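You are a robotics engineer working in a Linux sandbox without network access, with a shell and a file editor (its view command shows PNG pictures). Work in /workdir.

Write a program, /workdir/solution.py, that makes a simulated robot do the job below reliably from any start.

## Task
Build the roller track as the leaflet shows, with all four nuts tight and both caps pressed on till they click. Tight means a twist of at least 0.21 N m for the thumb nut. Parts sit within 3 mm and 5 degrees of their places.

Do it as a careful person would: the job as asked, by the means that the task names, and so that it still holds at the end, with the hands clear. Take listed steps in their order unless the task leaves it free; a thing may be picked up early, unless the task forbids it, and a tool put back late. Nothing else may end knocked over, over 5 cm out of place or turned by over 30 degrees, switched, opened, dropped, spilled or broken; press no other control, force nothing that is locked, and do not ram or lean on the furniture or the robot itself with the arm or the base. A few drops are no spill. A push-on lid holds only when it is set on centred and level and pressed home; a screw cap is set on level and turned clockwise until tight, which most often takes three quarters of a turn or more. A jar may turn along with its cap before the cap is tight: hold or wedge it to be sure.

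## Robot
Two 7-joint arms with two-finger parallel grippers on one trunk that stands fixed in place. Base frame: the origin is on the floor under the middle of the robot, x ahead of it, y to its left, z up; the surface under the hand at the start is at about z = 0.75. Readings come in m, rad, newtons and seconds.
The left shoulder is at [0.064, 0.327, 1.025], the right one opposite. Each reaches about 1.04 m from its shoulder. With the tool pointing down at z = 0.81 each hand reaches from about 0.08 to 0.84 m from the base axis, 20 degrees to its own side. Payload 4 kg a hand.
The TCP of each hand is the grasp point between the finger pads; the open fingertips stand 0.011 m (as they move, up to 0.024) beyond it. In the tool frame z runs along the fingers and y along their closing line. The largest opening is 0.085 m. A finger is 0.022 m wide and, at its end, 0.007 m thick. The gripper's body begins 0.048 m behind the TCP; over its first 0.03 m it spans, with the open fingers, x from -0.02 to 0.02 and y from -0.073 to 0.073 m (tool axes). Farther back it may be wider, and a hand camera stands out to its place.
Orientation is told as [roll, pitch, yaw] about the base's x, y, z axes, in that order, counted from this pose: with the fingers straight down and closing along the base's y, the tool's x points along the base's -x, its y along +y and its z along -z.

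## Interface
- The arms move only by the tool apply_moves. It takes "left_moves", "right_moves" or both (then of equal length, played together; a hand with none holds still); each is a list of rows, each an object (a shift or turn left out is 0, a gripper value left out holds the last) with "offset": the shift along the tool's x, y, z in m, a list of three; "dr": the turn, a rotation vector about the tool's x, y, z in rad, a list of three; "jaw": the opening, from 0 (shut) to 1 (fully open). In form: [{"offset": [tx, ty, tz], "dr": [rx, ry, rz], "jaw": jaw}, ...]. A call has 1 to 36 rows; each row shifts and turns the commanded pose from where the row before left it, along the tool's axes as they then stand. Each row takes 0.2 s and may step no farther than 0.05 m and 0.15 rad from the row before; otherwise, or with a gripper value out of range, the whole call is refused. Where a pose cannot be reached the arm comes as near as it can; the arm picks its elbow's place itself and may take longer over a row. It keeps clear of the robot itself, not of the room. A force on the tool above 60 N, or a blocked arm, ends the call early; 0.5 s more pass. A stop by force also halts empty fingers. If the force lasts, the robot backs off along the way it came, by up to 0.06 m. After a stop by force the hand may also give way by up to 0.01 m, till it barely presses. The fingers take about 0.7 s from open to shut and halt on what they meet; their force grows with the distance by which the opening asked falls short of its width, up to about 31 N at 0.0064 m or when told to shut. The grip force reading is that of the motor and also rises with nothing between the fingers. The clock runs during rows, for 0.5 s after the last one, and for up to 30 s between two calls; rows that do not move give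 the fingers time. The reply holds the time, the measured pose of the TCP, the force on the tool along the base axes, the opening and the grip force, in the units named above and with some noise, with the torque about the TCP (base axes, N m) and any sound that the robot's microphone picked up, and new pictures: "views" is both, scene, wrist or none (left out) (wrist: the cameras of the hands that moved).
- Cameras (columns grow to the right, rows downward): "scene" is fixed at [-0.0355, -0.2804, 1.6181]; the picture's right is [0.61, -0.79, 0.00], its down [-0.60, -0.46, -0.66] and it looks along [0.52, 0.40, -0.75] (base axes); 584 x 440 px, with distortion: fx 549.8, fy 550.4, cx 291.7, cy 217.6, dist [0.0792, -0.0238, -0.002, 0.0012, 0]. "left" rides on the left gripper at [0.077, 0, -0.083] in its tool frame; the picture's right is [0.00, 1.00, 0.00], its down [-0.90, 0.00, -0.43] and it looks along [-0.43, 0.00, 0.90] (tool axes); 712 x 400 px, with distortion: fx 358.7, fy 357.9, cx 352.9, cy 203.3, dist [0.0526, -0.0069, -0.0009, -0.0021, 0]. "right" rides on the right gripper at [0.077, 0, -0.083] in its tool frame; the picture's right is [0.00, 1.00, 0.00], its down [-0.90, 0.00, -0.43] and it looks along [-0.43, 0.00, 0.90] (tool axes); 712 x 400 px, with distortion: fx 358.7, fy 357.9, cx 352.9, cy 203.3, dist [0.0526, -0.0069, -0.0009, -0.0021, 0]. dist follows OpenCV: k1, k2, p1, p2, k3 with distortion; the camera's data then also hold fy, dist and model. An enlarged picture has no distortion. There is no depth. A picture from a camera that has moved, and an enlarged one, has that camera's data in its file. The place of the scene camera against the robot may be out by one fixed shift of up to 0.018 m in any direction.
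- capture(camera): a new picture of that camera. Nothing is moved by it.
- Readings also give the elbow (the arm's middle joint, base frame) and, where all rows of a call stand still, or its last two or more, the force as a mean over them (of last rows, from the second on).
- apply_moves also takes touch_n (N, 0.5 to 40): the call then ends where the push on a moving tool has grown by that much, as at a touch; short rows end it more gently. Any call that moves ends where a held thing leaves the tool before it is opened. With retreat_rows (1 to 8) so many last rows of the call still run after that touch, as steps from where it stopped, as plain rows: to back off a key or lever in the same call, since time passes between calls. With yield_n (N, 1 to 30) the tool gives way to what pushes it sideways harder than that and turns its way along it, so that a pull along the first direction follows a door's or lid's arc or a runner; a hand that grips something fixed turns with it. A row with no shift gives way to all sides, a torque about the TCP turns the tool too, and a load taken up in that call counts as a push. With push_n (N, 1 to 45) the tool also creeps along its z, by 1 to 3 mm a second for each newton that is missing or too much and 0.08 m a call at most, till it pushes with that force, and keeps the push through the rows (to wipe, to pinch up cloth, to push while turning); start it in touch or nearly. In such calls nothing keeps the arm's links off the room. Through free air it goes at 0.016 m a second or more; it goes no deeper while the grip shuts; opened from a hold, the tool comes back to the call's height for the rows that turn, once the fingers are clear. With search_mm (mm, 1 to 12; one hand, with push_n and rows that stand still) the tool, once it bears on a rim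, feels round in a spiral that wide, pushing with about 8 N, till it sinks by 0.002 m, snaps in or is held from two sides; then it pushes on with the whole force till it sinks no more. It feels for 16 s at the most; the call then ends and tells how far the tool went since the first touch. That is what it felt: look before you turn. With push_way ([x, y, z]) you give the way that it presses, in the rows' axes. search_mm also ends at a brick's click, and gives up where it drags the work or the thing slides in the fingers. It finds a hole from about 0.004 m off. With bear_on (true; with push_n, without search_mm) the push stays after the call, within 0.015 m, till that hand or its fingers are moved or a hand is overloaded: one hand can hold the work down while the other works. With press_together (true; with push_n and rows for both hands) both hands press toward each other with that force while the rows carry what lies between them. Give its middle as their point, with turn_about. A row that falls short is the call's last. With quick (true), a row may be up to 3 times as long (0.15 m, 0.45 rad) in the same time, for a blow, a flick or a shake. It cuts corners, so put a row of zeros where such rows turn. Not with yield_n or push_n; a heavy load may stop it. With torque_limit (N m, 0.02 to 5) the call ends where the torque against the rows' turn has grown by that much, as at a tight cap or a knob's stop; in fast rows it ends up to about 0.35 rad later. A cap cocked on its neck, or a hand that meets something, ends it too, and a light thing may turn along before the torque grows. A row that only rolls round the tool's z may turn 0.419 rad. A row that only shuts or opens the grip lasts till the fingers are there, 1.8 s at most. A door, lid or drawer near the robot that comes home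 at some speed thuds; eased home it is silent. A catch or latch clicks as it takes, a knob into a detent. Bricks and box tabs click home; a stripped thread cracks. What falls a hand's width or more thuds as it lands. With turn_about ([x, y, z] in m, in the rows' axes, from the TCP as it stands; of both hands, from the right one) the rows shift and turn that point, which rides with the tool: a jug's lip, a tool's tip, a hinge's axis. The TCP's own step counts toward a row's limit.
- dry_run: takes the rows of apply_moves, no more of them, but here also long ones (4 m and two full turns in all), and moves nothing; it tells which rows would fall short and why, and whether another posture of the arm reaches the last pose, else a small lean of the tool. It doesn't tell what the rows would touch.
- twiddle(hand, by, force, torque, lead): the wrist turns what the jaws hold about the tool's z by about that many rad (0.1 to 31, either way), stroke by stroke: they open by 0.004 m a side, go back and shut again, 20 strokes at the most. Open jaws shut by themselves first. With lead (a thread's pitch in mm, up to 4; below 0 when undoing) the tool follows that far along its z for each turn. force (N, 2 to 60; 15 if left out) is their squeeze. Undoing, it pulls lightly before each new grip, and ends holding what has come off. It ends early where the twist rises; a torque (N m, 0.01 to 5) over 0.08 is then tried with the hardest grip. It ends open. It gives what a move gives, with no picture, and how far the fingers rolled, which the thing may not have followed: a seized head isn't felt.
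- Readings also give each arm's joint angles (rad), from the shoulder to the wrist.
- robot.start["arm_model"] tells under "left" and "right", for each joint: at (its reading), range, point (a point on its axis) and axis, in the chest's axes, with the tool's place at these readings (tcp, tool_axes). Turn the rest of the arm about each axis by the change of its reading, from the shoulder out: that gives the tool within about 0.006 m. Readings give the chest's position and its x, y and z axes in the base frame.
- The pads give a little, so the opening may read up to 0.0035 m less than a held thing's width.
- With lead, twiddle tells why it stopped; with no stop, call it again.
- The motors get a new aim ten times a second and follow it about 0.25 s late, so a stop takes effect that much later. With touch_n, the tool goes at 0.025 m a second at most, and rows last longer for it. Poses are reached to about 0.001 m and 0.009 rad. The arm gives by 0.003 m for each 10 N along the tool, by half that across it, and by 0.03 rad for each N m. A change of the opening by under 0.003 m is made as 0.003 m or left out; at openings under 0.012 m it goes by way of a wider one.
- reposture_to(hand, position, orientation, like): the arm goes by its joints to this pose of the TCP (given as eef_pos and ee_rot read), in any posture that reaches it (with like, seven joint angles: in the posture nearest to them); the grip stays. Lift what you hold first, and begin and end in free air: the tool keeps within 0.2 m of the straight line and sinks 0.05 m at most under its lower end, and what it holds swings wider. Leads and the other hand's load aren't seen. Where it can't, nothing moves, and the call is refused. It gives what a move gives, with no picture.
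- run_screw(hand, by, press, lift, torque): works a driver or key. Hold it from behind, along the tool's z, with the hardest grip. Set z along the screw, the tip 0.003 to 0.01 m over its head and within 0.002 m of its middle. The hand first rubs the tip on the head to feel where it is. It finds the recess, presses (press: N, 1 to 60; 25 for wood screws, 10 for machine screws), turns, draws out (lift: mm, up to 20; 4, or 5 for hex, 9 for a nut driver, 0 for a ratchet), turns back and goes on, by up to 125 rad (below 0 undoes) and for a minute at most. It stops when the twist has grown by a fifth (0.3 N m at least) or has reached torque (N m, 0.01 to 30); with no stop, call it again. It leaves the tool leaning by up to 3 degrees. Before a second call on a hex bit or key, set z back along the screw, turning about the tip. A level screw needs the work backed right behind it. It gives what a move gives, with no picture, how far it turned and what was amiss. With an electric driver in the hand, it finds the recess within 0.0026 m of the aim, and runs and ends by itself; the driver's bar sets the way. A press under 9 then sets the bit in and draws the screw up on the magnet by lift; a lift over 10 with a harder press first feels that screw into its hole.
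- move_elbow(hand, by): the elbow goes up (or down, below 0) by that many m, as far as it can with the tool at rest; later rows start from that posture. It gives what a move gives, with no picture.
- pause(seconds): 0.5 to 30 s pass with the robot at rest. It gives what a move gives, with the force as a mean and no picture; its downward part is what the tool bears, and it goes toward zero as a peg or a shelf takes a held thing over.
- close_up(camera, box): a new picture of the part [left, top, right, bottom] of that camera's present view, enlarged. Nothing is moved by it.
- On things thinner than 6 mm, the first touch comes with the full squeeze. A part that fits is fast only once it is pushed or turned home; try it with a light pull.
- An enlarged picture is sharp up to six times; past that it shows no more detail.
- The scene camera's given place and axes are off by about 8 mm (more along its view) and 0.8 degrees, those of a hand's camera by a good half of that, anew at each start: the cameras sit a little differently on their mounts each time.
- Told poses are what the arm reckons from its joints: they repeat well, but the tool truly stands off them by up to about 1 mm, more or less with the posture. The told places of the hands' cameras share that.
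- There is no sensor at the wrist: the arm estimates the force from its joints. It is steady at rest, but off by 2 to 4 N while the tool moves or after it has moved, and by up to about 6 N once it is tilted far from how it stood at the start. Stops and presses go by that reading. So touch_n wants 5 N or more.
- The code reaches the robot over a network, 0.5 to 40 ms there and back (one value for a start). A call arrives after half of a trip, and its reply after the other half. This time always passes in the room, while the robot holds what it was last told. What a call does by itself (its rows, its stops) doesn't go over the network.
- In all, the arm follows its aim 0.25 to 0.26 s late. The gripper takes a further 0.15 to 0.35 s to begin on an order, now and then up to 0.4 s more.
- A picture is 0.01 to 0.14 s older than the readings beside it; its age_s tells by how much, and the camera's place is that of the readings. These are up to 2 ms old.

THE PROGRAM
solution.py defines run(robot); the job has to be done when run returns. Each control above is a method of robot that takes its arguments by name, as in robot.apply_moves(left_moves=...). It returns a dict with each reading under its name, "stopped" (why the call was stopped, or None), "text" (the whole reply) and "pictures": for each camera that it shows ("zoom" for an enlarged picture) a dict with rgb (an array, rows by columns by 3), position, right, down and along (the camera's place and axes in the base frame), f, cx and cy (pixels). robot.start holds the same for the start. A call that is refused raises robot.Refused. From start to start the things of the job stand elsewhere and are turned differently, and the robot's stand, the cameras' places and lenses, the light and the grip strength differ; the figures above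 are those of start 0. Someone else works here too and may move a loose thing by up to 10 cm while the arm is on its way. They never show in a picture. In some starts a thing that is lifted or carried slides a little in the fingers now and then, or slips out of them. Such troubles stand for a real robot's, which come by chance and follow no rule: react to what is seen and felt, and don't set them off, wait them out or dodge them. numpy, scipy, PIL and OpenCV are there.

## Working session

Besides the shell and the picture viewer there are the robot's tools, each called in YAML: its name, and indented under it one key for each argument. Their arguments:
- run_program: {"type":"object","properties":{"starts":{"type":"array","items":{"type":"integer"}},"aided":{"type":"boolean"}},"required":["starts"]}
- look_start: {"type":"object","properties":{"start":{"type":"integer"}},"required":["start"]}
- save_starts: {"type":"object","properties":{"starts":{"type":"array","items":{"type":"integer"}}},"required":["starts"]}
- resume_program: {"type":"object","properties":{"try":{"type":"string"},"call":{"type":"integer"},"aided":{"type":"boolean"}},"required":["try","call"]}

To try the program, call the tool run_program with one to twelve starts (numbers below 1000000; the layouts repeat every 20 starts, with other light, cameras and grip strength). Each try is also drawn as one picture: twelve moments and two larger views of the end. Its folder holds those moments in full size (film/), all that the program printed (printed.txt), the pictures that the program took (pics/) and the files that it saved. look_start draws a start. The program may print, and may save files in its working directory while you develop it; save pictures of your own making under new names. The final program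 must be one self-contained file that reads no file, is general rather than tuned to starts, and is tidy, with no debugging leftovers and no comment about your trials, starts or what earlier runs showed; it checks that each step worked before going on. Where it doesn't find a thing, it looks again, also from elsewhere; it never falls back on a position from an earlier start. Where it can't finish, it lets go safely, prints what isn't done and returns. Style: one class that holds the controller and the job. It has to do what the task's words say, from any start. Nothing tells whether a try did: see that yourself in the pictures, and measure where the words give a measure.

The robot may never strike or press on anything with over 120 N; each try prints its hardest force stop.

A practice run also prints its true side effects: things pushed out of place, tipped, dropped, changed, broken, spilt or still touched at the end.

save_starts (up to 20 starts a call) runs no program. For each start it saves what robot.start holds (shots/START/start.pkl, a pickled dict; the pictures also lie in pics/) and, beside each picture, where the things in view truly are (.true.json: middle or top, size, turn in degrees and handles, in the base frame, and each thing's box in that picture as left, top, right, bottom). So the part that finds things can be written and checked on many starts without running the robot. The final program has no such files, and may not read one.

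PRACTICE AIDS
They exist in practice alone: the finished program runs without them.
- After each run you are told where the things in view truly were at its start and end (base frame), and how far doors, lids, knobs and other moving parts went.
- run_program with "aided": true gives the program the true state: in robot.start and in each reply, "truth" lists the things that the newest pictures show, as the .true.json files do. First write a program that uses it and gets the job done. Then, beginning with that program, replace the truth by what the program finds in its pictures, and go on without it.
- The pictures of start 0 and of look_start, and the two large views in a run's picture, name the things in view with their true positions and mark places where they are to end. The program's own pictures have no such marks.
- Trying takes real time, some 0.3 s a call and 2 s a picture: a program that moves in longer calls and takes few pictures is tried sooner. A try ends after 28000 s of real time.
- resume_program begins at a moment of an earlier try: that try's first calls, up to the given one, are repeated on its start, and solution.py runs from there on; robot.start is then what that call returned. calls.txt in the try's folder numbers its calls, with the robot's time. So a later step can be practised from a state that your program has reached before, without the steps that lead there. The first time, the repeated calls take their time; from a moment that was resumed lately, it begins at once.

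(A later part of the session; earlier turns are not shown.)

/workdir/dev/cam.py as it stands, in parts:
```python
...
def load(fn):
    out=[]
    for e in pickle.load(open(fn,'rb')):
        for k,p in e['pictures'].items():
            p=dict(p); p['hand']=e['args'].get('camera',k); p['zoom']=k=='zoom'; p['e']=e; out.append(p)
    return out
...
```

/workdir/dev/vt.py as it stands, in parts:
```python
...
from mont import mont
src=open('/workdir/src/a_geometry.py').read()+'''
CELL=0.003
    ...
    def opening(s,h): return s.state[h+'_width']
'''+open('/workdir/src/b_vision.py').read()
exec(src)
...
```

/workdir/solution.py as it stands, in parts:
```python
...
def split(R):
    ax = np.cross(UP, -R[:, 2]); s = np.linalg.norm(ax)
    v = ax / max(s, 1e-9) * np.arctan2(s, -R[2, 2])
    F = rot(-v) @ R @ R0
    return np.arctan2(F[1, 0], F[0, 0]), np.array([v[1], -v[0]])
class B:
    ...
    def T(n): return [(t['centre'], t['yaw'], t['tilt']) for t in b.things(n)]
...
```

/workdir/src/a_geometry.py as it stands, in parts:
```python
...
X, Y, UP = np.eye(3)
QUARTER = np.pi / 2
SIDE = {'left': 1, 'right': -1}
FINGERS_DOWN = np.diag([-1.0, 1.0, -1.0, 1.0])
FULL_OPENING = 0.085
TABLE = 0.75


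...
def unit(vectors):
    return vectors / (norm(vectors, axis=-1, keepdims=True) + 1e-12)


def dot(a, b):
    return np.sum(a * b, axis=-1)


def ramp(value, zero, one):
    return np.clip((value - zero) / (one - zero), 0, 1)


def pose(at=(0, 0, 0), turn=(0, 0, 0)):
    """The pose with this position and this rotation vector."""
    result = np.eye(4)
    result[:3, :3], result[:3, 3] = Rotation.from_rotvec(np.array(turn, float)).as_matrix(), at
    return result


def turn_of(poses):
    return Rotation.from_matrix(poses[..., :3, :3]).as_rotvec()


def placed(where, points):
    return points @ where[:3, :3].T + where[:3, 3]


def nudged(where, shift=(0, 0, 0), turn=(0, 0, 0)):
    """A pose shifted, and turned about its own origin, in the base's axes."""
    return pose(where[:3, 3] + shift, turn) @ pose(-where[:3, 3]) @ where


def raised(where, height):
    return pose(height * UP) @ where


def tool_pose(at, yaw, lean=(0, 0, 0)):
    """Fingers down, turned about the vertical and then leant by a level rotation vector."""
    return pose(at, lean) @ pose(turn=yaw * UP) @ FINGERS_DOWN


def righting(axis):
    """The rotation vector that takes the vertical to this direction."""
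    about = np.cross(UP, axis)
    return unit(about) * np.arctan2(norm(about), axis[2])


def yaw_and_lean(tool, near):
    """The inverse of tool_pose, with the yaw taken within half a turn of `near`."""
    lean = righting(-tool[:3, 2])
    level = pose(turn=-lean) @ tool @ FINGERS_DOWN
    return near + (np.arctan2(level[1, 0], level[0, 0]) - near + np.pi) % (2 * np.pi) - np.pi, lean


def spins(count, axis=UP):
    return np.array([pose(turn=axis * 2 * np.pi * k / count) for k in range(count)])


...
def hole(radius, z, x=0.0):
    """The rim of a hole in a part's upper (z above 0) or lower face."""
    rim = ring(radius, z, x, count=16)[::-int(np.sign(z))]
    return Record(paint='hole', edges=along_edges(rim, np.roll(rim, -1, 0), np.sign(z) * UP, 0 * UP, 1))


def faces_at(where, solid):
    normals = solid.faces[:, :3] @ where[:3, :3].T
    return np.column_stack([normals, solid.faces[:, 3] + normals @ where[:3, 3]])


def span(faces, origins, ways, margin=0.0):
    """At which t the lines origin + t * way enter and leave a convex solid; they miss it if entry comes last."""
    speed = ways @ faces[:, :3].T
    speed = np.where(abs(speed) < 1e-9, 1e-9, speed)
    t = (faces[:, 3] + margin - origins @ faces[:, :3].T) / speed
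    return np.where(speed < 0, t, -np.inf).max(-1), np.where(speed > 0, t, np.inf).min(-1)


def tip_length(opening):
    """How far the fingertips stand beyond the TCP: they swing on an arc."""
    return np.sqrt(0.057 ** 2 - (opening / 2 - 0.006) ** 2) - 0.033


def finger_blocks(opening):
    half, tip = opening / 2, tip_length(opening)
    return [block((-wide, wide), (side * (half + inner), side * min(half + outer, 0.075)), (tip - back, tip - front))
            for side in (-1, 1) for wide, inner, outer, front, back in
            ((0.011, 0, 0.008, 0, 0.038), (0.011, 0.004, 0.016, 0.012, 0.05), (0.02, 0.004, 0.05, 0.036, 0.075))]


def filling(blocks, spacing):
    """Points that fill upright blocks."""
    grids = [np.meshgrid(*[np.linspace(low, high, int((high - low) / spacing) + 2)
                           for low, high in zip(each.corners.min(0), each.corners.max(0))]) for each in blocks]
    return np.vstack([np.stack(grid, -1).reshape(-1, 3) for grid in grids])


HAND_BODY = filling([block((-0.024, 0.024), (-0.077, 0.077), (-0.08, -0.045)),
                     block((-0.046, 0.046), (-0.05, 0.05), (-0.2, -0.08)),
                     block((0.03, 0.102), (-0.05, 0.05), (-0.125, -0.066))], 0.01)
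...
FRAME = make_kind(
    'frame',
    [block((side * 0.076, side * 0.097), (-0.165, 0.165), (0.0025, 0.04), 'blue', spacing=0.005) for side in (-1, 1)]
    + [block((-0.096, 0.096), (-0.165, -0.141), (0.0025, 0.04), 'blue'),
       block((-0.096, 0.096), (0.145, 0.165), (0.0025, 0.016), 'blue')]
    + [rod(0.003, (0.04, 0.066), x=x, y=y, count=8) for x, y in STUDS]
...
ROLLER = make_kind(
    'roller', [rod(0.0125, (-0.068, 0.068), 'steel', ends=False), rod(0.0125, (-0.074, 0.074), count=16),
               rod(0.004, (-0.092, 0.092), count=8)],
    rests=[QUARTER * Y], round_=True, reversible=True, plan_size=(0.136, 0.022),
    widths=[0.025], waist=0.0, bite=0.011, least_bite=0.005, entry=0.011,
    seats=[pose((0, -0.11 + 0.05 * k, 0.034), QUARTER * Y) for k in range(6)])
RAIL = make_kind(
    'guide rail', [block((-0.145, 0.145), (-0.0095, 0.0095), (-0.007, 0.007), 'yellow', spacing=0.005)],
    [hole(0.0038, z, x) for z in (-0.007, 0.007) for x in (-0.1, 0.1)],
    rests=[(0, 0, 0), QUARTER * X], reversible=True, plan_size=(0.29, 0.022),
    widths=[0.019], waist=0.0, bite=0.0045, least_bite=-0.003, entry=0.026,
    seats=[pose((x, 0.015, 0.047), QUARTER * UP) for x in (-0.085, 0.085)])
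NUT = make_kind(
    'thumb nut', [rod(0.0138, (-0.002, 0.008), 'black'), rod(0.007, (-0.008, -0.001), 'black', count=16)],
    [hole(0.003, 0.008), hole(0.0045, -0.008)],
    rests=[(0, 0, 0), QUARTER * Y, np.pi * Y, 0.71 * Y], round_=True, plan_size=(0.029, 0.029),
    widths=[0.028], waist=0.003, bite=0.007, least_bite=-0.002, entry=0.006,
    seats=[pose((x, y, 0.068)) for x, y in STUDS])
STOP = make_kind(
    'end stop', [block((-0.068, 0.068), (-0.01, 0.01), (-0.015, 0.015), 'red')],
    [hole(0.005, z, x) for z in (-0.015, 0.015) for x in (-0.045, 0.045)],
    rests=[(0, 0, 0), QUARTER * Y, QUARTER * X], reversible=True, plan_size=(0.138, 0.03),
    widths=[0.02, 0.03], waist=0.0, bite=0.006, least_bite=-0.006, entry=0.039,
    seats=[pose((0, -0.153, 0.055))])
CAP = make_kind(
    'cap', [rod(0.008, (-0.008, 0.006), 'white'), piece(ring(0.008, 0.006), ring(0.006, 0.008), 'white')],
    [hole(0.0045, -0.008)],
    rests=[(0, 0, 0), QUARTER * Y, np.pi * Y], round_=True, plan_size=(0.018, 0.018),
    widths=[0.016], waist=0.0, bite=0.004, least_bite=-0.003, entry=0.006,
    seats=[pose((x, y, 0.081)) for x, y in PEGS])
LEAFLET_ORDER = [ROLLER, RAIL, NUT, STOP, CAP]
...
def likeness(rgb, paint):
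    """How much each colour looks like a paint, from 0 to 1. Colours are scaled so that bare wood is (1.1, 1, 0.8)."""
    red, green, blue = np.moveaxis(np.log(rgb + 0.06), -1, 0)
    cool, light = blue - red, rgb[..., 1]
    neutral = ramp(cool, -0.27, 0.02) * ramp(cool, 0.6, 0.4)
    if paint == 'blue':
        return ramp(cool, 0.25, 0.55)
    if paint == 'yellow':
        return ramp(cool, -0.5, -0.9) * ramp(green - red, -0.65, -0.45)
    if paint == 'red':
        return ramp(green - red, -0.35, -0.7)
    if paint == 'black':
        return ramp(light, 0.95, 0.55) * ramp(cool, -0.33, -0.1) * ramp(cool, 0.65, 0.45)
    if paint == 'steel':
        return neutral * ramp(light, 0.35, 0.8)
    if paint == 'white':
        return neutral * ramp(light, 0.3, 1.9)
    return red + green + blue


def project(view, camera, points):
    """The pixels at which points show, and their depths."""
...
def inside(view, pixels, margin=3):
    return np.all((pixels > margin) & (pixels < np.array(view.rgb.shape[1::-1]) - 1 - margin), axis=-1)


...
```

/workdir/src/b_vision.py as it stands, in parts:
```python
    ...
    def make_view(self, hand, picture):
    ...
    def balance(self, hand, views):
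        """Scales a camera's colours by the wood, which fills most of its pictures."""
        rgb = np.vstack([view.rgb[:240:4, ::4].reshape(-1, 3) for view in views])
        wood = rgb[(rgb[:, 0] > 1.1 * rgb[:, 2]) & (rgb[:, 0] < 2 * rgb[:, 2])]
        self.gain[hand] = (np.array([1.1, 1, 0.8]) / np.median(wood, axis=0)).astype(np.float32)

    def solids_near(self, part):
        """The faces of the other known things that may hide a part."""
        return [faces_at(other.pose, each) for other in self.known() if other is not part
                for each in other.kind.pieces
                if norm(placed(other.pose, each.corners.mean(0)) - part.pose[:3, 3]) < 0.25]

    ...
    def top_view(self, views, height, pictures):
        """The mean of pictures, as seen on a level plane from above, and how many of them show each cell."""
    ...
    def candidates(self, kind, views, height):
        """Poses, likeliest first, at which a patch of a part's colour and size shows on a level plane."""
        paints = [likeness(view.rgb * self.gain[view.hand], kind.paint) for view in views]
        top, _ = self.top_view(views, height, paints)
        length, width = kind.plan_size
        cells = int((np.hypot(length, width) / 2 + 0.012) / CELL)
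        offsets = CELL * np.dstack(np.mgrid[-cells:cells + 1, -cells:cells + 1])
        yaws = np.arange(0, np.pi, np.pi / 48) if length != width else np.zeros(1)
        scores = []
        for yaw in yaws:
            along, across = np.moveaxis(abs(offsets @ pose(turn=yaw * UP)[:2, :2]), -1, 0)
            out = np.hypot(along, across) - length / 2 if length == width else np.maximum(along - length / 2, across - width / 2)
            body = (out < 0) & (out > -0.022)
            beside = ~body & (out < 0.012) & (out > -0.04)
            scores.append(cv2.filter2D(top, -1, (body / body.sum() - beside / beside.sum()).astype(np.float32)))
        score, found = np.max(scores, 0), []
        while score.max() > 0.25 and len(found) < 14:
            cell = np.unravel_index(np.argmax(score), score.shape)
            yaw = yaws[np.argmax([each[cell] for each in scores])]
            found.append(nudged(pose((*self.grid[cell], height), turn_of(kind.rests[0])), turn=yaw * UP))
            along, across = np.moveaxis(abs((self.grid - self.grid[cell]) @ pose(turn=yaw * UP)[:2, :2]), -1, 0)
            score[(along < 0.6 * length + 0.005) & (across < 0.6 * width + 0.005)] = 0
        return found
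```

View /tmp/a.png

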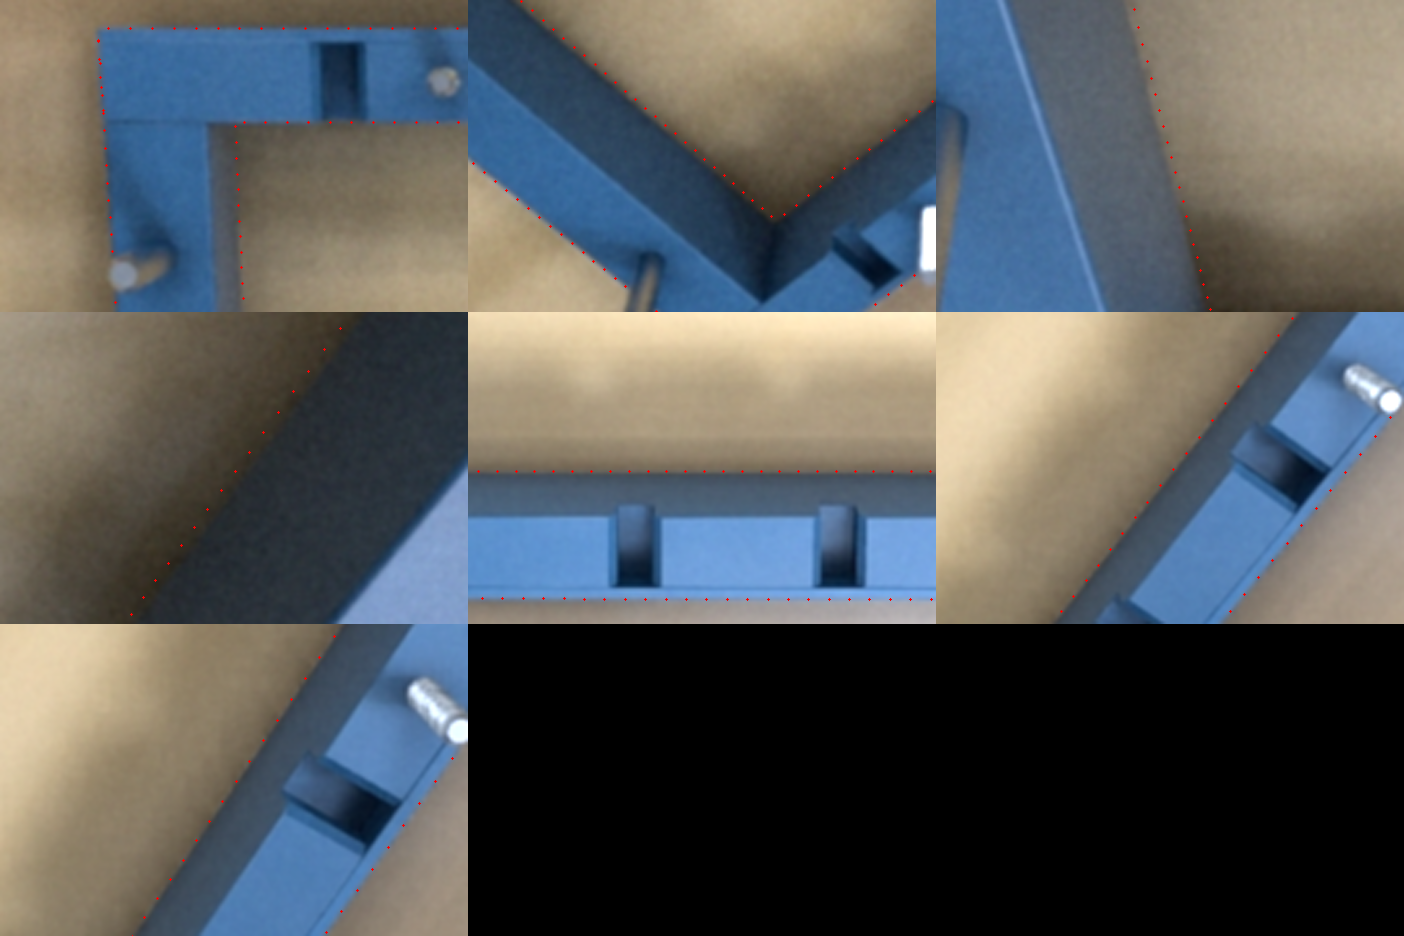

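```bash
cd /workdir && python3 - <<'EOF'
s=open('src/a_geometry.py').read()
s=s.replace("return ramp(cool, 0.25, 0.55)","return 0.6 * ramp(cool, -0.28, 0.1) + 0.4 * ramp(cool, 0.2, 0.6)")
s=s.replace("0.0025, 0.04","0.003, 0.04").replace("0.0025, 0.016","0.003, 0.016")
s=s.replace("hole(0.0038, z, x)","hole(0.0037, z, x)").replace("hole(0.005, z, x)","hole(0.0048, z, x)").replace("hole(0.003, 0.008)","hole(0.0032, 0.008)")
s=s.replace("TABLE = 0.75\n","""TABLE = 0.75                 # about; the true height is measured
CELL = 0.003                 # of the top views and the height map
TRAVEL = 0.145               # height of the TCP over the work surface between places
HOVER = 0.06                 # how far above a grip the hand takes its last look
TIGHT = 0.4                  # N m; well over the 0.21 asked for, as the wrist's estimate is rough
""")
open('src/a_geometry.py','w').write(s)
s=open('src/b_vision.py').read()
s=s.replace("kind.paint) for view in views]","kind.paint) ** 2 for view in views]")
open('src/b_vision.py','w').write(s)
EOF
cat > src/b0_head.py <<'EOF'


class RollerTrack:
    """Drives the robot through the job. A step that goes wrong raises RuntimeError and is tried afresh."""

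    def __init__(self, robot):
        self.robot, self.state = robot, robot.start
        joints = {hand: np.array(robot.start['arm_model'][hand]['point']) for hand in SIDE}
        self.shoulder = {hand: robot.start['chest position'] + points[1] @ np.array(robot.start['chest axes'])
                         for hand, points in joints.items()}
        links = np.diff([*joints['left'][1::2], robot.start['arm_model']['left']['tcp']], axis=0)
        self.upper_arm, self.forearm, self.hand_length = norm(links, axis=1)
        self.mount = {hand: np.eye(4) for hand in SIDE}
        self.gain = {}
        self.grid = np.dstack(np.meshgrid(np.arange(0.2, 0.98, CELL), np.arange(-0.66, 0.66, CELL), indexing='ij'))
        self.surface = TABLE
        self.overview = []
        self.frame, self.parts = None, []
        self.held = None
        self.parked = set()

EOF
cat > src/c_motion.py <<'EOF'

    # ------------------------------------------------------------ moving

    def call(self, control, **arguments):
        reply = getattr(self.robot, control)(**arguments)
        if 'left_eef_pos' in reply:
            self.state = reply
        return reply

    def tool(self, hand):
        turn = Rotation.from_euler('xyz', self.state[hand + '_ee_rot']).as_rotvec()
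        return pose(self.state[hand + '_eef_pos'], turn) @ FINGERS_DOWN

    def opening(self, hand):
        return self.state[hand + '_width']

    def posture(self, hand, tools):
        """The arm's bearing, stretch, wrist bend and wrist twist at tool poses, with the elbow up."""
        along = tools[..., :3, 2]
        way = tools[..., :3, 3] - self.hand_length * along - self.shoulder[hand]
        stretch = norm(way, axis=-1)
        cosine = np.clip((self.forearm ** 2 + stretch ** 2 - self.upper_arm ** 2) / (2 * self.forearm * stretch), -1, 1)
        downward = unit(np.cross(np.cross(way, -UP), way))
        forearm = cosine[..., None] * unit(way) + np.sqrt(1 - cosine ** 2)[..., None] * downward
        twist = np.arctan2(-dot(forearm, -tools[..., :3, 1]), -dot(forearm, tools[..., :3, 0])) % (2 * np.pi)
        return Record(bearing=np.arctan2(way[..., 1], way[..., 0]), way=way, twist=twist,
                      bend=np.arccos(np.clip(dot(forearm, along), -1, 1)))

    def strain(self, hand, tools, lift=0.0):
        """How awkward tool poses are for an arm; infinite where it cannot take them and rise from them by `lift`."""
        arm = self.posture(hand, tools)
        spare = self.upper_arm + self.forearm - 0.008 - norm(arm.way + lift * UP, axis=-1)
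        lean, twist = np.arccos(np.clip(-tools[..., 2, 2], -1, 1)), abs(arm.twist - np.pi)
        cost = 3 * lean ** 2 + 0.6 * ramp(spare, 0.04, 0) ** 2 + ramp(twist, 1.8, 2.7) ** 2 + 0.03 * twist
        possible = ((spare > 0) & (norm(arm.way[..., :2], axis=-1) > 0.24) & (twist < 2.7)
                    & (arm.bend > 0.4) & (arm.bend < 1.9) & (lean < 1.14))
        return np.where(possible, cost, np.inf)

    def within_reach(self, hand, tool):
        """A tool pose, drawn toward the shoulder as far as needed."""
        way = self.posture(hand, tool).way
        level = np.sqrt((self.upper_arm + self.forearm - 0.015) ** 2 - way[2] ** 2)
        return nudged(tool, -unit(way * [1, 1, 0]) * max(0, norm(way[:2]) - level))

    def move(self, hand, *targets, step=0.045, jaw=None, **options):
        """Takes the tool through poses in straight lines, and says why if it was stopped."""
        now, rows = self.tool(hand), []
        twist = np.pi - SIDE[hand] * self.state[hand + '_joint angles'][6]
        here = np.hstack([now[:3, 3], *yaw_and_lean(now, self.posture(hand, now).bearing + twist)])
        for target in targets:
            arm = self.posture(hand, target)
            there = np.hstack([target[:3, 3], *yaw_and_lean(target, arm.bearing + arm.twist)])
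            change = there - here
            count = int(max(norm(change[:3]) / step, (abs(change[3]) + norm(change[4:])) / 0.14)) + 1
            for each in np.linspace(here, there, count + 1)[1:]:
                then = tool_pose(each[:3], each[3], each[4:])
                rows.append({'offset': (inv(now) @ then)[:3, 3].tolist(), 'dr': turn_of(inv(now) @ then).tolist()})
                now = then
            here = there
        if jaw is not None:
            rows[0]['jaw'] = min(jaw / FULL_OPENING, 1.0)
        self.parked.discard(hand)
        for first in range(0, len(rows), 36):
            stopped = self.call('apply_moves', **{hand + '_moves': rows[first:first + 36]}, **options)['stopped']
            if stopped:
                return stopped
        return None

    def glide(self, hand, *targets, **options):
        """A move through free air, which has to arrive."""
        stopped = self.move(hand, *targets, **options)
        error = inv(self.tool(hand)) @ targets[-1]
        if stopped or norm(error[:3, 3]) > 0.008 or norm(turn_of(error)) > 0.05:
            raise RuntimeError(f'the {hand} hand did not get where it was going ({stopped})')

    def travel(self, hand, target, jaw=None):
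        """Goes to a pose by way of a height that clears the work, with the other arm out of the way."""
        for other in SIDE.keys() - {hand}:
            self.park(other)
        now = self.tool(hand)
        error = inv(now) @ target
        if norm((target - now)[:2, 3]) < 0.015 and norm(turn_of(error)) < 0.15:
            return self.glide(hand, target, jaw=jaw)
        ceiling = self.surface + TRAVEL
        if self.held:
            ceiling += max(0, -min(placed(each @ self.held.grip, self.held.part.kind.corners)[:, 2].min() - each[2, 3]
                                   for each in (now, target)) - 0.04)
        over = [self.within_reach(hand, raised(each, ceiling - each[2, 3])) if each[2, 3] < ceiling - 0.005 else each
                for each in (now, target)]
        self.glide(hand, *(over[1:] if over[0] is now else over), jaw=jaw)
        if over[1] is not target:
            self.glide(hand, target, step=0.03)

    def set_jaws(self, hand, opening):
        self.call('apply_moves', **{hand + '_moves': [{'jaw': min(opening / FULL_OPENING, 1.0)}]})

    def park(self, hand):
        """Takes an arm to its own side and gives it the posture that the plans count on."""
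        if hand in self.parked:
            return
        now, spot = self.tool(hand), np.array([0.4, 0.5 * SIDE[hand], TABLE + 0.28])
        if now[2, 3] < self.surface + TRAVEL + 0.06:
            self.move(hand, self.within_reach(hand, raised(now, self.surface + TRAVEL + 0.07 - now[2, 3])))
        like = [-1.0, 0.4, -0.5, 1.6, 0.2, 1.3, 1.8]
        self.call('reposture_to', hand=hand, position=spot.tolist(), orientation=[0, 0, QUARTER * SIDE[hand]], like=like)
        self.parked.add(hand)

    def look(self, hand, part=None):
        """A view from a hand's camera, enlarged round a part if one is given."""
        if part is None:
            return self.make_view(hand, self.call('capture', camera=hand)['pictures'][hand])
        wide = self.make_view(hand, self.robot.start['pictures'][hand])
        camera = self.tool(hand) @ self.on_tool[hand] @ self.mount[hand]
        pixels, depth = project(wide, camera, placed(part.pose, part.kind.corners))
        size, margin = np.array(wide.rgb.shape[1::-1]), 0.014 * wide.focal[0] / np.median(depth)
        low, high = np.clip([pixels.min(0) - margin, pixels.max(0) + margin], 0, size)
        half = size * np.clip(np.max((high - low) / size), 0.25, 1) / 2
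        middle = np.clip((low + high) / 2, half, size - half)
        box = [int(each) for each in (*(middle - half), *(middle + half))]
        return self.make_view(hand, self.call('close_up', camera=hand, box=box)['pictures']['zoom'])
EOF
cat > src/d_world.py <<'EOF'

    # ------------------------------------------------------------ knowing where things are

    def known(self):
        return [self.frame] + self.parts if self.frame else []

    def survey(self):
        """Looks over the whole table with both hands, and finds the frame and the loose parts."""
        self.overview = []
        for hand, side in SIDE.items():
            for x, y, yaw in ((0.5, 0.34, 1.57), (0.54, 0.16, 1.57), (0.54, -0.02, 1.57), (0.42, 0.08, 0.2)):
                self.travel(hand, tool_pose((x, y * side, TABLE + 0.29), yaw * side), jaw=FULL_OPENING)
                self.overview.append(self.look(hand))
            if hand not in self.gain:
                self.balance(hand, self.overview[-4:])
                self.find_frame(self.overview)
                self.calibrate(hand)
        self.find_frame(self.overview)
        self.parts = [part for part in self.parts if part.seat is not None]
        for kind in LEAFLET_ORDER:
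            self.find_loose(kind)

    def find_frame(self, views):
        guesses = [nudged(guess, (self.surface - guess[2, 3]) * UP, turn * UP)
                   for guess in self.candidates(FRAME, views, self.surface + 0.04)[:2] for turn in (0, np.pi)]
        fits = [self.fit(FRAME, guess, views, [0.02, 0.02, 0.01, 0.003, 0.003, 0.1], 0.015) for guess in guesses]
        if not fits or max(fit.support for fit in fits) < 0.2:
            raise RuntimeError('the frame is not in sight')
        self.move_frame(max(fits, key=lambda fit: fit.evidence).pose)

    def move_frame(self, where):
        self.frame = self.frame or Record(kind=FRAME)
        self.frame.pose = pose(where[:3, 3], turn_of(where) * UP)
        for part in self.parts:
            if part.seat is not None:
                part.pose = self.frame.pose @ part.seat

    def calibrate(self, hand):
        """Finds how a camera sits on its hand, from views of the frame from several sides."""
        side, middle = SIDE[hand], self.frame.pose[:3, 3] + 0.03 * UP
        bearing = self.posture(hand, tool_pose(middle, 0)).bearing
        views = [view for view in self.overview if view.hand == hand]
        for twist, lean in ((0.8, (0, 0)), (1.6, (-0.5, 0)), (2.4, (0, 0.45)), (3.9, (0, 0))):
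            tool = tool_pose(middle, bearing + twist * side)
            tool = tool @ pose(turn=(lean[1] * side, lean[0], 0))
            camera = tool @ self.on_tool[hand]
            aim = camera[:3, 3] + 0.27 * unit(camera[:3, 2] - 0.15 * camera[:3, 1])
            self.travel(hand, self.within_reach(hand, nudged(tool, middle - aim)))
            views.append(self.look(hand))
        for reach in (0.012, 0.003):
            fit = self.fit(FRAME, self.frame.pose, views, [0.02, 0.02, 0.02, 0.001, 0.001, 0.1], reach, tune=True)
            self.move_frame(fit.pose)
        if fit.support < 0.4:
            self.mount[hand] = np.eye(4)
            del self.gain[hand]
            raise RuntimeError(f'the {hand} camera could not be matched to the frame')
        self.surface = fit.pose[2, 3]

    def track_frame(self, view, moved=0.003):
        """Follows small shifts of the frame, which stands loose."""
        spread = [moved / 3, moved / 3, 0.0004, 1e-4, 1e-4, 2 * moved]
        fit = self.fit(FRAME, self.frame.pose, [view], spread, moved, self.solids_near(self.frame))
        if fit.support < 0.35 and moved < 0.01:
            return self.track_frame(view, 0.015)
        if fit.support < 0.35:
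            raise RuntimeError('the frame is not where it was')
        self.move_frame(fit.pose)

    def find_loose(self, kind):
        """Adds the parts of a kind that show in the overview, first on the table and then on top of the work."""
        for lift in (0, 0.045):
            for guess in self.candidates(kind, self.overview, self.surface + kind.rests[0][2, 3] + lift):
                if sum(part.kind is kind for part in self.parts) == len(kind.seats):
                    return
                part = Record(kind=kind, pose=guess, seat=None, views=self.best_views(guess[:3, 3]))
                if not self.taken(part) and self.identify(part).support > 0.5 and not self.taken(part):
                    self.parts.append(part)

    def best_views(self, point):
        """The views of the overview that show a point largest, past the fingers."""
        shown = []
        for view in self.overview:
            camera = self.camera(view)
            pixel, _ = project(view, camera, point)
            spans = [span(faces, camera[:3, 3], point - camera[:3, 3], 0.003) for faces in view.fingers]
            if inside(view, pixel, 15) and all(enter > leave for enter, leave in spans):
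                shown.append((norm(point - camera[:3, 3]), len(shown), view))
        return [view for _, _, view in sorted(shown)[:4]]

    def taken(self, part):
        """Whether a place is off the table's height or filled by something else that is known."""
        middle = part.pose[:3, 3]
        return not part.views or not -0.008 < middle[2] - self.surface < 0.11 or any(
            np.all(faces[:, :3] @ middle - faces[:, 3] < 0.003) for faces in self.solids_near(part))

    def identify(self, part):
        """Works out from its views where a loose part is and how it lies."""
        kind, screens = part.kind, self.solids_near(part)
        long = kind.plan_size[0] > 0.1
        spread = [0.01, 0.01, 0.015] + [0.1 if long else 0.3] * 3
        fits = [self.fit(kind, part.pose, part.views, spread, 0.012 if long else 0.006, screens)]
        heading = turn_of(fits[0].pose @ inv(kind.rests[0])) * UP
        for rest in kind.rests:
            count = 1 if abs(rest[2, 2]) > 0.99 or (long and abs(rest[2, 0]) < 0.5) or kind is ROLLER else 8
            if count == 1 or fits[0].support < 0.75:
                for spin in spins(count):
                    guess = pose(fits[0].pose[:3, 3], heading) @ spin @ pose(turn=turn_of(rest))
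                    fits.append(self.fit(kind, guess, part.views, spread, 0.005, screens))
        best = max(fits, key=lambda fit: fit.evidence)
        part.pose = self.levelled(kind, best.pose)
        return best

    @staticmethod
    def levelled(kind, where):
        """A pose that is all but level made quite so, with a round part turned so that its y is level."""
        nearest = np.argmax(abs(where[2, :3]))
        axis = where[:3, nearest] * np.sign(where[2, nearest])
        if not kind.round:
            tilt = righting(axis)
            across = where[:3, 0] * dot(tilt, where[:3, 0])
            return nudged(where, turn=-tilt if norm(tilt) < 0.012 else -across * (norm(across) < 0.06))
        tilt, heading = np.arccos(np.clip(where[2, 2], -1, 1)), np.arctan2(where[1, 2], where[0, 2])
        square = round(tilt / QUARTER) * QUARTER
        if abs(tilt - square) < (0.015 if kind is ROLLER else 0.09):
            tilt, heading = square, heading * (square == QUARTER)
        return pose(where[:3, 3], heading * UP) @ pose(turn=tilt * Y)
EOF
cat > src/e_plan.py <<'EOF'

    # ------------------------------------------------------------ planning grips

    def relief(self, without):
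        """A height map of the known things, and of the surface at the height of the frame's feet."""
        heights = np.full(self.grid.shape[:2], self.surface, np.float32)
        for thing in self.known():
            for each in thing.kind.pieces if thing is not without else ():
                cells = self.cells(placed(thing.pose, each.corners))
                patch = tuple(slice(low, high + 1) for low, high in zip(np.min(cells, 1), np.max(cells, 1)))
                feet = np.dstack([self.grid[patch], 0 * heights[patch]])
                enter, leave = span(faces_at(thing.pose, each), feet, UP, 0.001)
                heights[patch] = np.maximum(heights[patch], np.where(enter < leave, leave - 0.001, 0))
        return heights

    def cells(self, points):
        index = np.rint((points[:, :2] - self.grid[0, 0]) / CELL).astype(int)
        return tuple(np.clip(index, 0, np.array(self.grid.shape[:2]) - 1).T)

    def needed_lift(self, tool, fingers, heights):
        """By how much a tool pose has to be raised for the hand to clear everything."""
        tips, body = placed(tool, fingers), placed(tool, HAND_BODY)
        return max(0, np.max(heights[0][self.cells(tips)] - tips[:, 2]) + 0.0015,
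                   np.max(heights[1][self.cells(body)] - body[:, 2]) + 0.004)

    def plan(self, part, goals, hands=tuple(SIDE), final=True):
        """The best way for one hand to take a part from where it lies to one of some poses, or None.

        A part goes to its seat (`final`) only in a grip about its middle that leans little.
        """
        kind, options = part.kind, []
        heights = self.relief(part)
        heights = heights, cv2.dilate(heights, np.ones((5, 5)))
        ends = [part.pose @ kind.twins, np.vstack([goal @ kind.twins for goal in goals])]
        shifts = (0,) if final or kind is not STOP else (0, 0.045)
        for hand in hands:
            for roll, width in zip((0, QUARTER), kind.widths):
                for pitch, shift in np.ndindex(36, len(shifts)):
                    grip = pose((shifts[shift], 0, kind.waist), roll * X) @ pose(turn=np.radians(10 * pitch) * Y)
                    grip = grip @ pose((kind.bite - tip_length(width)) * UP)
                    costs = [self.end_costs(hand, kind, end, grip, lift)
                             for end, lift in zip(ends, (0.04, kind.entry + 0.01))]
                    costs[0] += 0.1 * norm(turn_of(inv(self.tool(hand)) @ ends[0] @ grip), axis=1)
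                    if final:
                        costs[1][(ends[1] @ grip)[:, 2, 2] > -0.75] = np.inf
                    cost = costs[0].min() + costs[1].min() + 0.3 * (hand in self.parked)
                    if np.isfinite(cost):
                        options.append((cost, len(options), hand, width, shifts[shift], grip, costs))
        best = None
        for cost, _, hand, width, shift, grip, costs in sorted(options):
            if best and cost > best.cost:
                break
            fingers = filling(finger_blocks(width + 0.011), 0.004)
            chosen, cost = [], cost - costs[0].min() - costs[1].min()
            for end, strains in zip(ends, costs):
                order = [k for k in np.argsort(strains)[:16] if np.isfinite(strains[k])]
                lifts = np.array([self.needed_lift(end[k] @ grip, fingers, heights) for k in order])
                pick = np.argmin(strains[order] + 80 * lifts)
                chosen.append(end[order[pick]])
                grip = inv(chosen[-1]) @ raised(chosen[-1] @ grip, lifts[pick])
                cost += strains[order[pick]] + 80 * lifts[pick]
            waist = placed(inv(grip), np.array([shift, 0, kind.waist]))
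            holds = tip_length(width) - waist[2] >= kind.least_bite and abs(waist[0]) < 0.009 and abs(waist[1]) < 0.004
            if holds and self.body_clears(kind, grip) and (best is None or cost < best.cost):
                grip = grip @ pose(waist[1] * Y)
                best = Record(cost=cost, hand=hand, part=part, width=width, tool=chosen[0] @ grip, grip=inv(grip),
                              start=chosen[0], goal=chosen[1])
        return best

    def end_costs(self, hand, kind, places, grip, lift):
        """The cost of holding a part at each of some poses; the hand keeps on the robot's side of the work if it can."""
        tools = places @ grip
        camera = tools @ np.array([0.1, 0, -0.1, 1])
        overhang = np.maximum(camera[:, 0], tools[:, 0, 3] + 0.075 * abs(tools[:, 0, 1])) - self.back_edge
        level = abs(tools[:, 2, 1]) < (0.6 if kind is ROLLER else 0.3)
        return np.where(level, self.strain(hand, tools, lift) + 8 * np.maximum(overhang, 0), np.inf)

    @staticmethod
    def body_clears(kind, grip):
        points = placed(grip, HAND_BODY)
        return not any(np.any(np.all(points @ each.faces[:, :3].T < each.faces[:, 3] + 0.002, axis=1))
                       for each in kind.pieces)

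    def free_spots(self, part):
        """Places on bare, even wood, well away from everything else."""
        level = self.surface
        colours = np.dstack([self.top_view(self.overview, level, [
            np.log(view.rgb[..., k] * self.gain[view.hand][k] + 0.06) for view in self.overview])[0] for k in range(3)])
        seen = self.top_view(self.overview, level, [view.rgb[..., 0] for view in self.overview])[1] > 0.05
        rough = cv2.morphologyEx(colours, cv2.MORPH_GRADIENT, np.ones((3, 3))).max(2) > 0.12
        bare = seen & ~rough & (colours[..., 2] - colours[..., 0] < -0.15) & (self.relief(part) < level + 0.003)
        room = CELL * cv2.distanceTransform(bare.astype(np.uint8), cv2.DIST_L2, 5)
        on_frame = abs(placed(inv(self.frame.pose), np.dstack([self.grid, 0 * room]))[..., :2])
        room[np.all(on_frame < np.array(FRAME.plan_size) / 2, axis=-1)] = 0
        away = norm(self.grid - self.frame.pose[:2, 3] + (0.06, 0), axis=-1)
        score = np.minimum(room, 0.08) - 0.2 * away - 0.1 * norm(self.grid - part.pose[:2, 3], axis=-1)
        score[(room < 0.025) | (self.grid[..., 0] > self.back_edge - 0.03)] = -np.inf
        spots = []
        while np.isfinite(score.max()) and len(spots) < 3:
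            spots.append(np.array([*self.grid[np.unravel_index(np.argmax(score), score.shape)], level]))
            score[norm(self.grid - spots[-1][:2], axis=-1) < 0.05] = -np.inf
        return spots

    def plan_turnover(self, part):
        """A way to lay a part on a free spot the right way up, or else a quarter turn nearer to that."""
        spots = self.free_spots(part)
        for rest in part.kind.rests[:2]:
            for spot in spots:
                plan = self.plan(part, pose(spot) @ spins(1 if part.kind.round and rest[2, 2] > 0.99 else 12) @ rest, final=False)
                if plan:
                    return plan
        raise RuntimeError(f'there is no way to grip the {part.kind.name} as it lies')
EOF
cat > src/f_job.py <<'EOF'

    # ------------------------------------------------------------ handling parts

    def approach(self, part, seat):
        """Brings a hand over a loose part, and looks and plans again until the plan fits what it sees."""
        for looks in range(5):
            plan = self.plan(part, [self.frame.pose @ seat])
            final = plan is not None
            plan = plan or self.plan_turnover(part)
            plan.final, hand = final, plan.hand
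            over = self.within_reach(hand, self.backed_off(plan.tool, HOVER))
            error = inv(self.tool(hand)) @ over
            if looks and hand not in self.parked and norm(error[:3, 3]) < 0.012 and norm(turn_of(error)) < 0.3:
                return plan
            self.travel(hand, over, jaw=plan.width + 0.03)
            part.views = part.views[-3:] + [self.look(hand, part)]
            if self.identify(part).last_support < 0.45:
                raise RuntimeError(f'the {part.kind.name} is not where it was')
        raise RuntimeError(f'the {part.kind.name} looks different each time')

    @staticmethod
    def backed_off(tool, distance):
        """A tool pose drawn upward in the plane of the finger pads."""
        return nudged(tool, distance * unit(UP - tool[2, 1] * tool[:3, 1]))

    def pick_up(self, plan):
        hand, name = plan.hand, plan.part.kind.name
        self.glide(hand, self.backed_off(plan.tool, 0.028), step=0.02, jaw=plan.width + 0.011)
        if self.move(hand, plan.tool, step=0.005, touch_n=7) and norm((self.tool(hand) - plan.tool)[:3, 3]) > 0.003:
            raise RuntimeError(f'the fingers met something above the {name}')
        before = self.tool(hand)
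        self.set_jaws(hand, 0)
        if abs(self.opening(hand) - plan.width + 0.0005) > 0.003:
            raise RuntimeError(f'the fingers did not close on the {name} as they should')
        tool = self.tool(hand)
        plan.grip[:3, 3] += (inv(tool) @ plan.tool)[:3, 3] * [1, 0, 1]
        plan.grip = nudged(plan.grip, turn=turn_of(inv(tool) @ plan.tool) * Y)
        self.held = plan
        self.parts.remove(plan.part)
        self.glide(hand, self.backed_off(tool, 0.02), step=0.01)

    def measure_in_hand(self):
        """Finds where the held part is now: it may have slid in the fingers."""
        plan = self.held
        tool, part = self.tool(plan.hand), plan.part
        if abs(self.opening(plan.hand) - plan.width + 0.0005) > 0.003:
            raise RuntimeError(f'the {part.kind.name} has slipped')
        part.pose = tool @ plan.grip
        view = self.look(plan.hand, part)
        for slide, swing in ((0.001, 0.02), (0.006, 0.2)):
            fit = self.fit(part.kind, part.pose, [view], [slide, 0.0007, slide, 0.01, swing, 0.01], 2 * slide,
                           axes=tool[:3, :3])
            if fit.support > 0.65:
                break
        if fit.support < 0.45:
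            raise RuntimeError(f'the {part.kind.name} does not sit in the fingers as it should')
        plan.grip = inv(tool) @ fit.pose

    def let_go(self):
        """Opens the fingers a little, and draws the hand up."""
        plan, self.held = self.held, None
        plan.part.pose, plan.part.views = self.tool(plan.hand) @ plan.grip, []
        self.parts.append(plan.part)
        self.set_jaws(plan.hand, plan.width + 0.011)
        self.glide(plan.hand, self.backed_off(self.tool(plan.hand), 0.025), step=0.013)
        self.glide(plan.hand, self.within_reach(plan.hand, raised(self.tool(plan.hand), 0.05)), jaw=0.06)

    def lay_down(self, where):
        """Sets the held part down at a pose on the table, feeling for the surface."""
        hand = self.held.hand
        target = where @ inv(self.held.grip)
        self.travel(hand, raised(target, 0.02))
        self.move(hand, raised(target, -0.012), step=0.002, touch_n=5)
        self.let_go()

    def insert(self, seat):
        """Lowers the held part into its seat, after measuring both it and the frame from just above."""
        plan = self.held
        hand, kind = plan.hand, plan.part.kind
        twin = min(kind.twins, key=lambda each: norm(self.frame.pose @ seat @ each - plan.goal))

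        def aim(height):
            return raised(self.frame.pose @ seat @ twin @ inv(plan.grip), height)

        for attempt in range(4):
            self.travel(hand, aim(kind.entry + 0.012))
            self.measure_in_hand()
            plan.part.pose = self.tool(hand) @ plan.grip
            self.track_frame(self.look(hand))
            self.move(hand, aim(kind.entry + 0.005), aim(-0.003), step=0.004, touch_n=7)
            gap = (self.tool(hand) - aim(0))[2, 3]
            if gap < 0.0025:
                return self.let_go()
        raise RuntimeError(f'the {kind.name} does not go into its seat')

    def confirm(self, part, hand, seat):
        """Checks by sight that a part sits in its seat, and counts it as part of the work from then on."""
        view = self.look(hand)
        self.track_frame(view)
        part.pose, part.views = self.frame.pose @ seat, [view]
        fit = self.fit(part.kind, part.pose, [self.look(hand, part)], [0.002] * 3 + [0.03] * 3, 0.004, self.solids_near(part))
        error = inv(part.pose) @ fit.pose
        if fit.support < 0.45 or norm(error[:3, 3]) > 0.003 or norm(turn_of(error)) > 0.06:
            raise RuntimeError(f'the {part.kind.name} is not in its seat')
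        part.seat = seat

    def fit_part(self, kind, seat):
        """Fetches the nearest loose part of a kind, turning it over first if need be, and seats it."""
        for _ in range(4):
            loose = [part for part in self.parts if part.kind is kind and part.seat is None]
            if not loose:
                raise RuntimeError(f'no loose {kind.name} is in sight')
            part = min(loose, key=lambda each: each.pose[0, 3] - 10 * each.pose[2, 3] * (each.pose[2, 3] > self.surface + 0.025))
            plan = self.approach(part, seat)
            self.pick_up(plan)
            if plan.final:
                self.insert(seat)
                return self.confirm(part, plan.hand, seat)
            self.lay_down(plan.goal)
            part.views = [self.look(plan.hand, part)]
            self.identify(part)
        raise RuntimeError(f'the {kind.name} could not be turned the right way up')

    def upright_grip(self, point):
        """The hand and the upright tool pose that reach a point most easily, and how hard that is."""
        tools = np.array([tool_pose(point, yaw) for yaw in np.arange(24) * np.pi / 12])
        costs = {hand: self.strain(hand, tools, 0.02) + 0.3 * (1 + tools[:, 0, 0]) + 0.1 * (hand in self.parked) for hand in SIDE}
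        hand = min(costs, key=lambda each: costs[each].min())
        return hand, tools[np.argmin(costs[hand])], costs[hand].min()

    def screw_down(self, nut):
        """Turns a nut that sits on its stud down until it is tight."""
        def grip():
            return nut.pose[:3, 3] + (NUT.waist - NUT.bite + tip_length(0.028)) * UP

        hand, tool, _ = self.upright_grip(grip())
        self.travel(hand, raised(tool, 0.03), jaw=0.045)
        self.track_frame(self.look(hand))
        tool[:3, 3] = grip()
        self.move(hand, tool, step=0.005, touch_n=7)
        for _ in range(8):
            reply = self.call('twiddle', hand=hand, by=20, lead=1.0, torque=TIGHT)
            if 'rose to the torque' in reply['text']:
                break
        else:
            raise RuntimeError('the nut does not get tight')
        self.glide(hand, raised(self.tool(hand), 0.04))

    def press_home(self, cap):
        """Presses a cap that sits on its peg with the closed fingertips until it clicks."""
        def above(height):
            return cap.pose[:3, 3] + (0.008 + tip_length(0) + height) * UP

        hand, tool, _ = self.upright_grip(above(0))
        self.travel(hand, raised(tool, 0.02), jaw=0)
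        tool[:3, 3] = above(0.003)
        self.glide(hand, tool, step=0.01)
        for force in (20, 30, 40, 45):
            reply = self.call('apply_moves', **{hand + '_moves': [{}] * 8}, push_n=force)
            if 'snap' in reply['text']:
                break
        else:
            raise RuntimeError('the cap did not click')
        self.glide(hand, raised(self.tool(hand), 0.05), jaw=0.06)

    def run(self):
        self.on_tool = {hand: inv(self.tool(hand)) @ self.make_view(hand, self.state['pictures'][hand]).told for hand in SIDE}
        for hand in SIDE:
            self.park(hand)
        self.survey()
        self.back_edge = self.frame.pose[0, 3] + 0.11
        for kind in LEAFLET_ORDER:
            for seat in kind.seats:
                self.fit_part(kind, seat)
            for part in [part for part in self.parts if part.kind is kind]:
                if kind is NUT:
                    self.screw_down(part)
                if kind is CAP:
                    self.press_home(part)
        for hand in SIDE:
            self.park(hand)


def run(robot):
    RollerTrack(robot).run()
EOF
cat > dev/wrap.py <<'EOF'


# ======================= development wrapper (not part of the final program)
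import pickle, time, traceback
np.set_printoptions(precision=4, suppress=True, linewidth=200)
NAMES = {'frame': 'track frame', 'roller': 'steel roller', 'cap': 'peg cap'}
class Dev(RollerTrack):
    def __init__(s, robot):
        s.log = []; s.n = 0; s.f = open('trace.txt', 'w', buffering=1); s.truth = robot.start.get('truth'); s.t0 = time.time()
        super().__init__(robot)
    def p(s, *a): print(f'#{s.n} t{s.state["time"]:.0f}', *a, file=s.f)
    def call(s, control, **k):
        s.n += 1; r = super().call(control, **k)
        if r.get('truth'): s.truth = r['truth']
        if r.get('pictures'):
            s.log.append({**{a: b for a, b in s.state.items() if a not in ('pictures', 'arm_model')}, 'truth': r.get('truth'), 'pictures': r['pictures'], 'call': control, 'args': k, 'n': s.n})
        else:
            h = k.get('hand') or [a for a in SIDE if a + '_moves' in k][0] if control != 'pause' else 'right'; L = s.state
            extra = ' | '.join(l for l in r['text'].split('\n') if not l.startswith(('left_', 'right_', 'time', 'chest')) and 'joints allow' not in l)
            s.p('   ', control[:5], h[0], np.array(L[h + '_eef_pos']), np.round(L[h + '_ee_rot'], 2), 'F', L[h + '_force'], 'Mz', L[h + '_moment'][2], 'w', L[h + '_width'], 'q', np.round(L[h + '_joint angles'], 1), extra[:260])
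        return r
    def err(s, kind, T):
        ts = [t for t in s.truth or [] if t['name'] == NAMES.get(kind.name, kind.name)]
        if not ts: return ''
        c = T[:3, 3] + (0.0395 * UP if kind is FRAME else 0); t = min(ts, key=lambda t: norm(np.array(t['centre']) - c))
        return f'err {np.round((c - t["centre"]) * 1e3, 1)} true yaw {t["yaw"]} tilt {t["tilt"]}'
    def desc(s, kind, T): return f'{kind.name} {T[:3, 3]} z{np.round(T[:3, 2], 2)} x{np.round(T[:2, 0], 3)} {s.err(kind, T)}'
    def fit(s, *a, **k):
        s.lastfit = super().fit(*a, **k); return s.lastfit
    def calibrate(s, h):
        super().calibrate(h); s.p('calib', h, np.round(s.mount[h][:3, 3] * 1e3, 1), np.round(turn_of(s.mount[h]) * 1e3, 1), 'sup %.2f' % s.lastfit.support, s.desc(FRAME, s.frame.pose))
    def survey(s):
        super().survey(); s.p('survey', s.desc(FRAME, s.frame.pose), [(k.name, sum(p.kind is k for p in s.parts)) for k in LEAFLET_ORDER]); s.dump()
    def identify(s, part):
        r = super().identify(part); s.p('identify', 'sup %.2f last %.2f' % (r.support, r.last_support), s.desc(part.kind, part.pose)); return r
    def track_frame(s, view, *a):
        b = s.frame.pose.copy(); super().track_frame(view, *a)
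        s.p('track', 'sup %.2f' % s.lastfit.support, np.round((s.frame.pose - b)[:3, 3] * 1e3, 1), 'yaw %.1f' % (turn_of(s.frame.pose)[2] * 1e3), s.err(FRAME, s.frame.pose))
    def plan(s, part, *a, **k):
        t = time.time(); r = super().plan(part, *a, **k)
        s.p('plan', part.kind.name, k, '%.1fs' % (time.time() - t), r and (r.hand, round(float(r.cost), 2), 'pick', np.round(np.degrees(np.hstack(yaw_and_lean(r.tool, 0))[:3])), 'place', np.round(np.degrees(np.hstack(yaw_and_lean(r.goal @ inv(r.grip), 0))[:3])), 'grip', np.round(r.grip[:3, 3] * 1e3, 1))); return r
    def measure_in_hand(s):
        b = s.held.grip.copy()
        try: super().measure_in_hand()
        finally:
            g = s.held.grip; s.p('inhand', 'sup %.2f' % s.lastfit.support, np.round((g - b)[:3, 3] * 1e3, 1), np.round(turn_of(g @ inv(b)) * 1e3), s.desc(s.held.part.kind, s.tool(s.held.hand) @ g))
    def confirm(s, part, hand, seat, *a, **k):
        try: return super().confirm(part, hand, seat, *a, **k)
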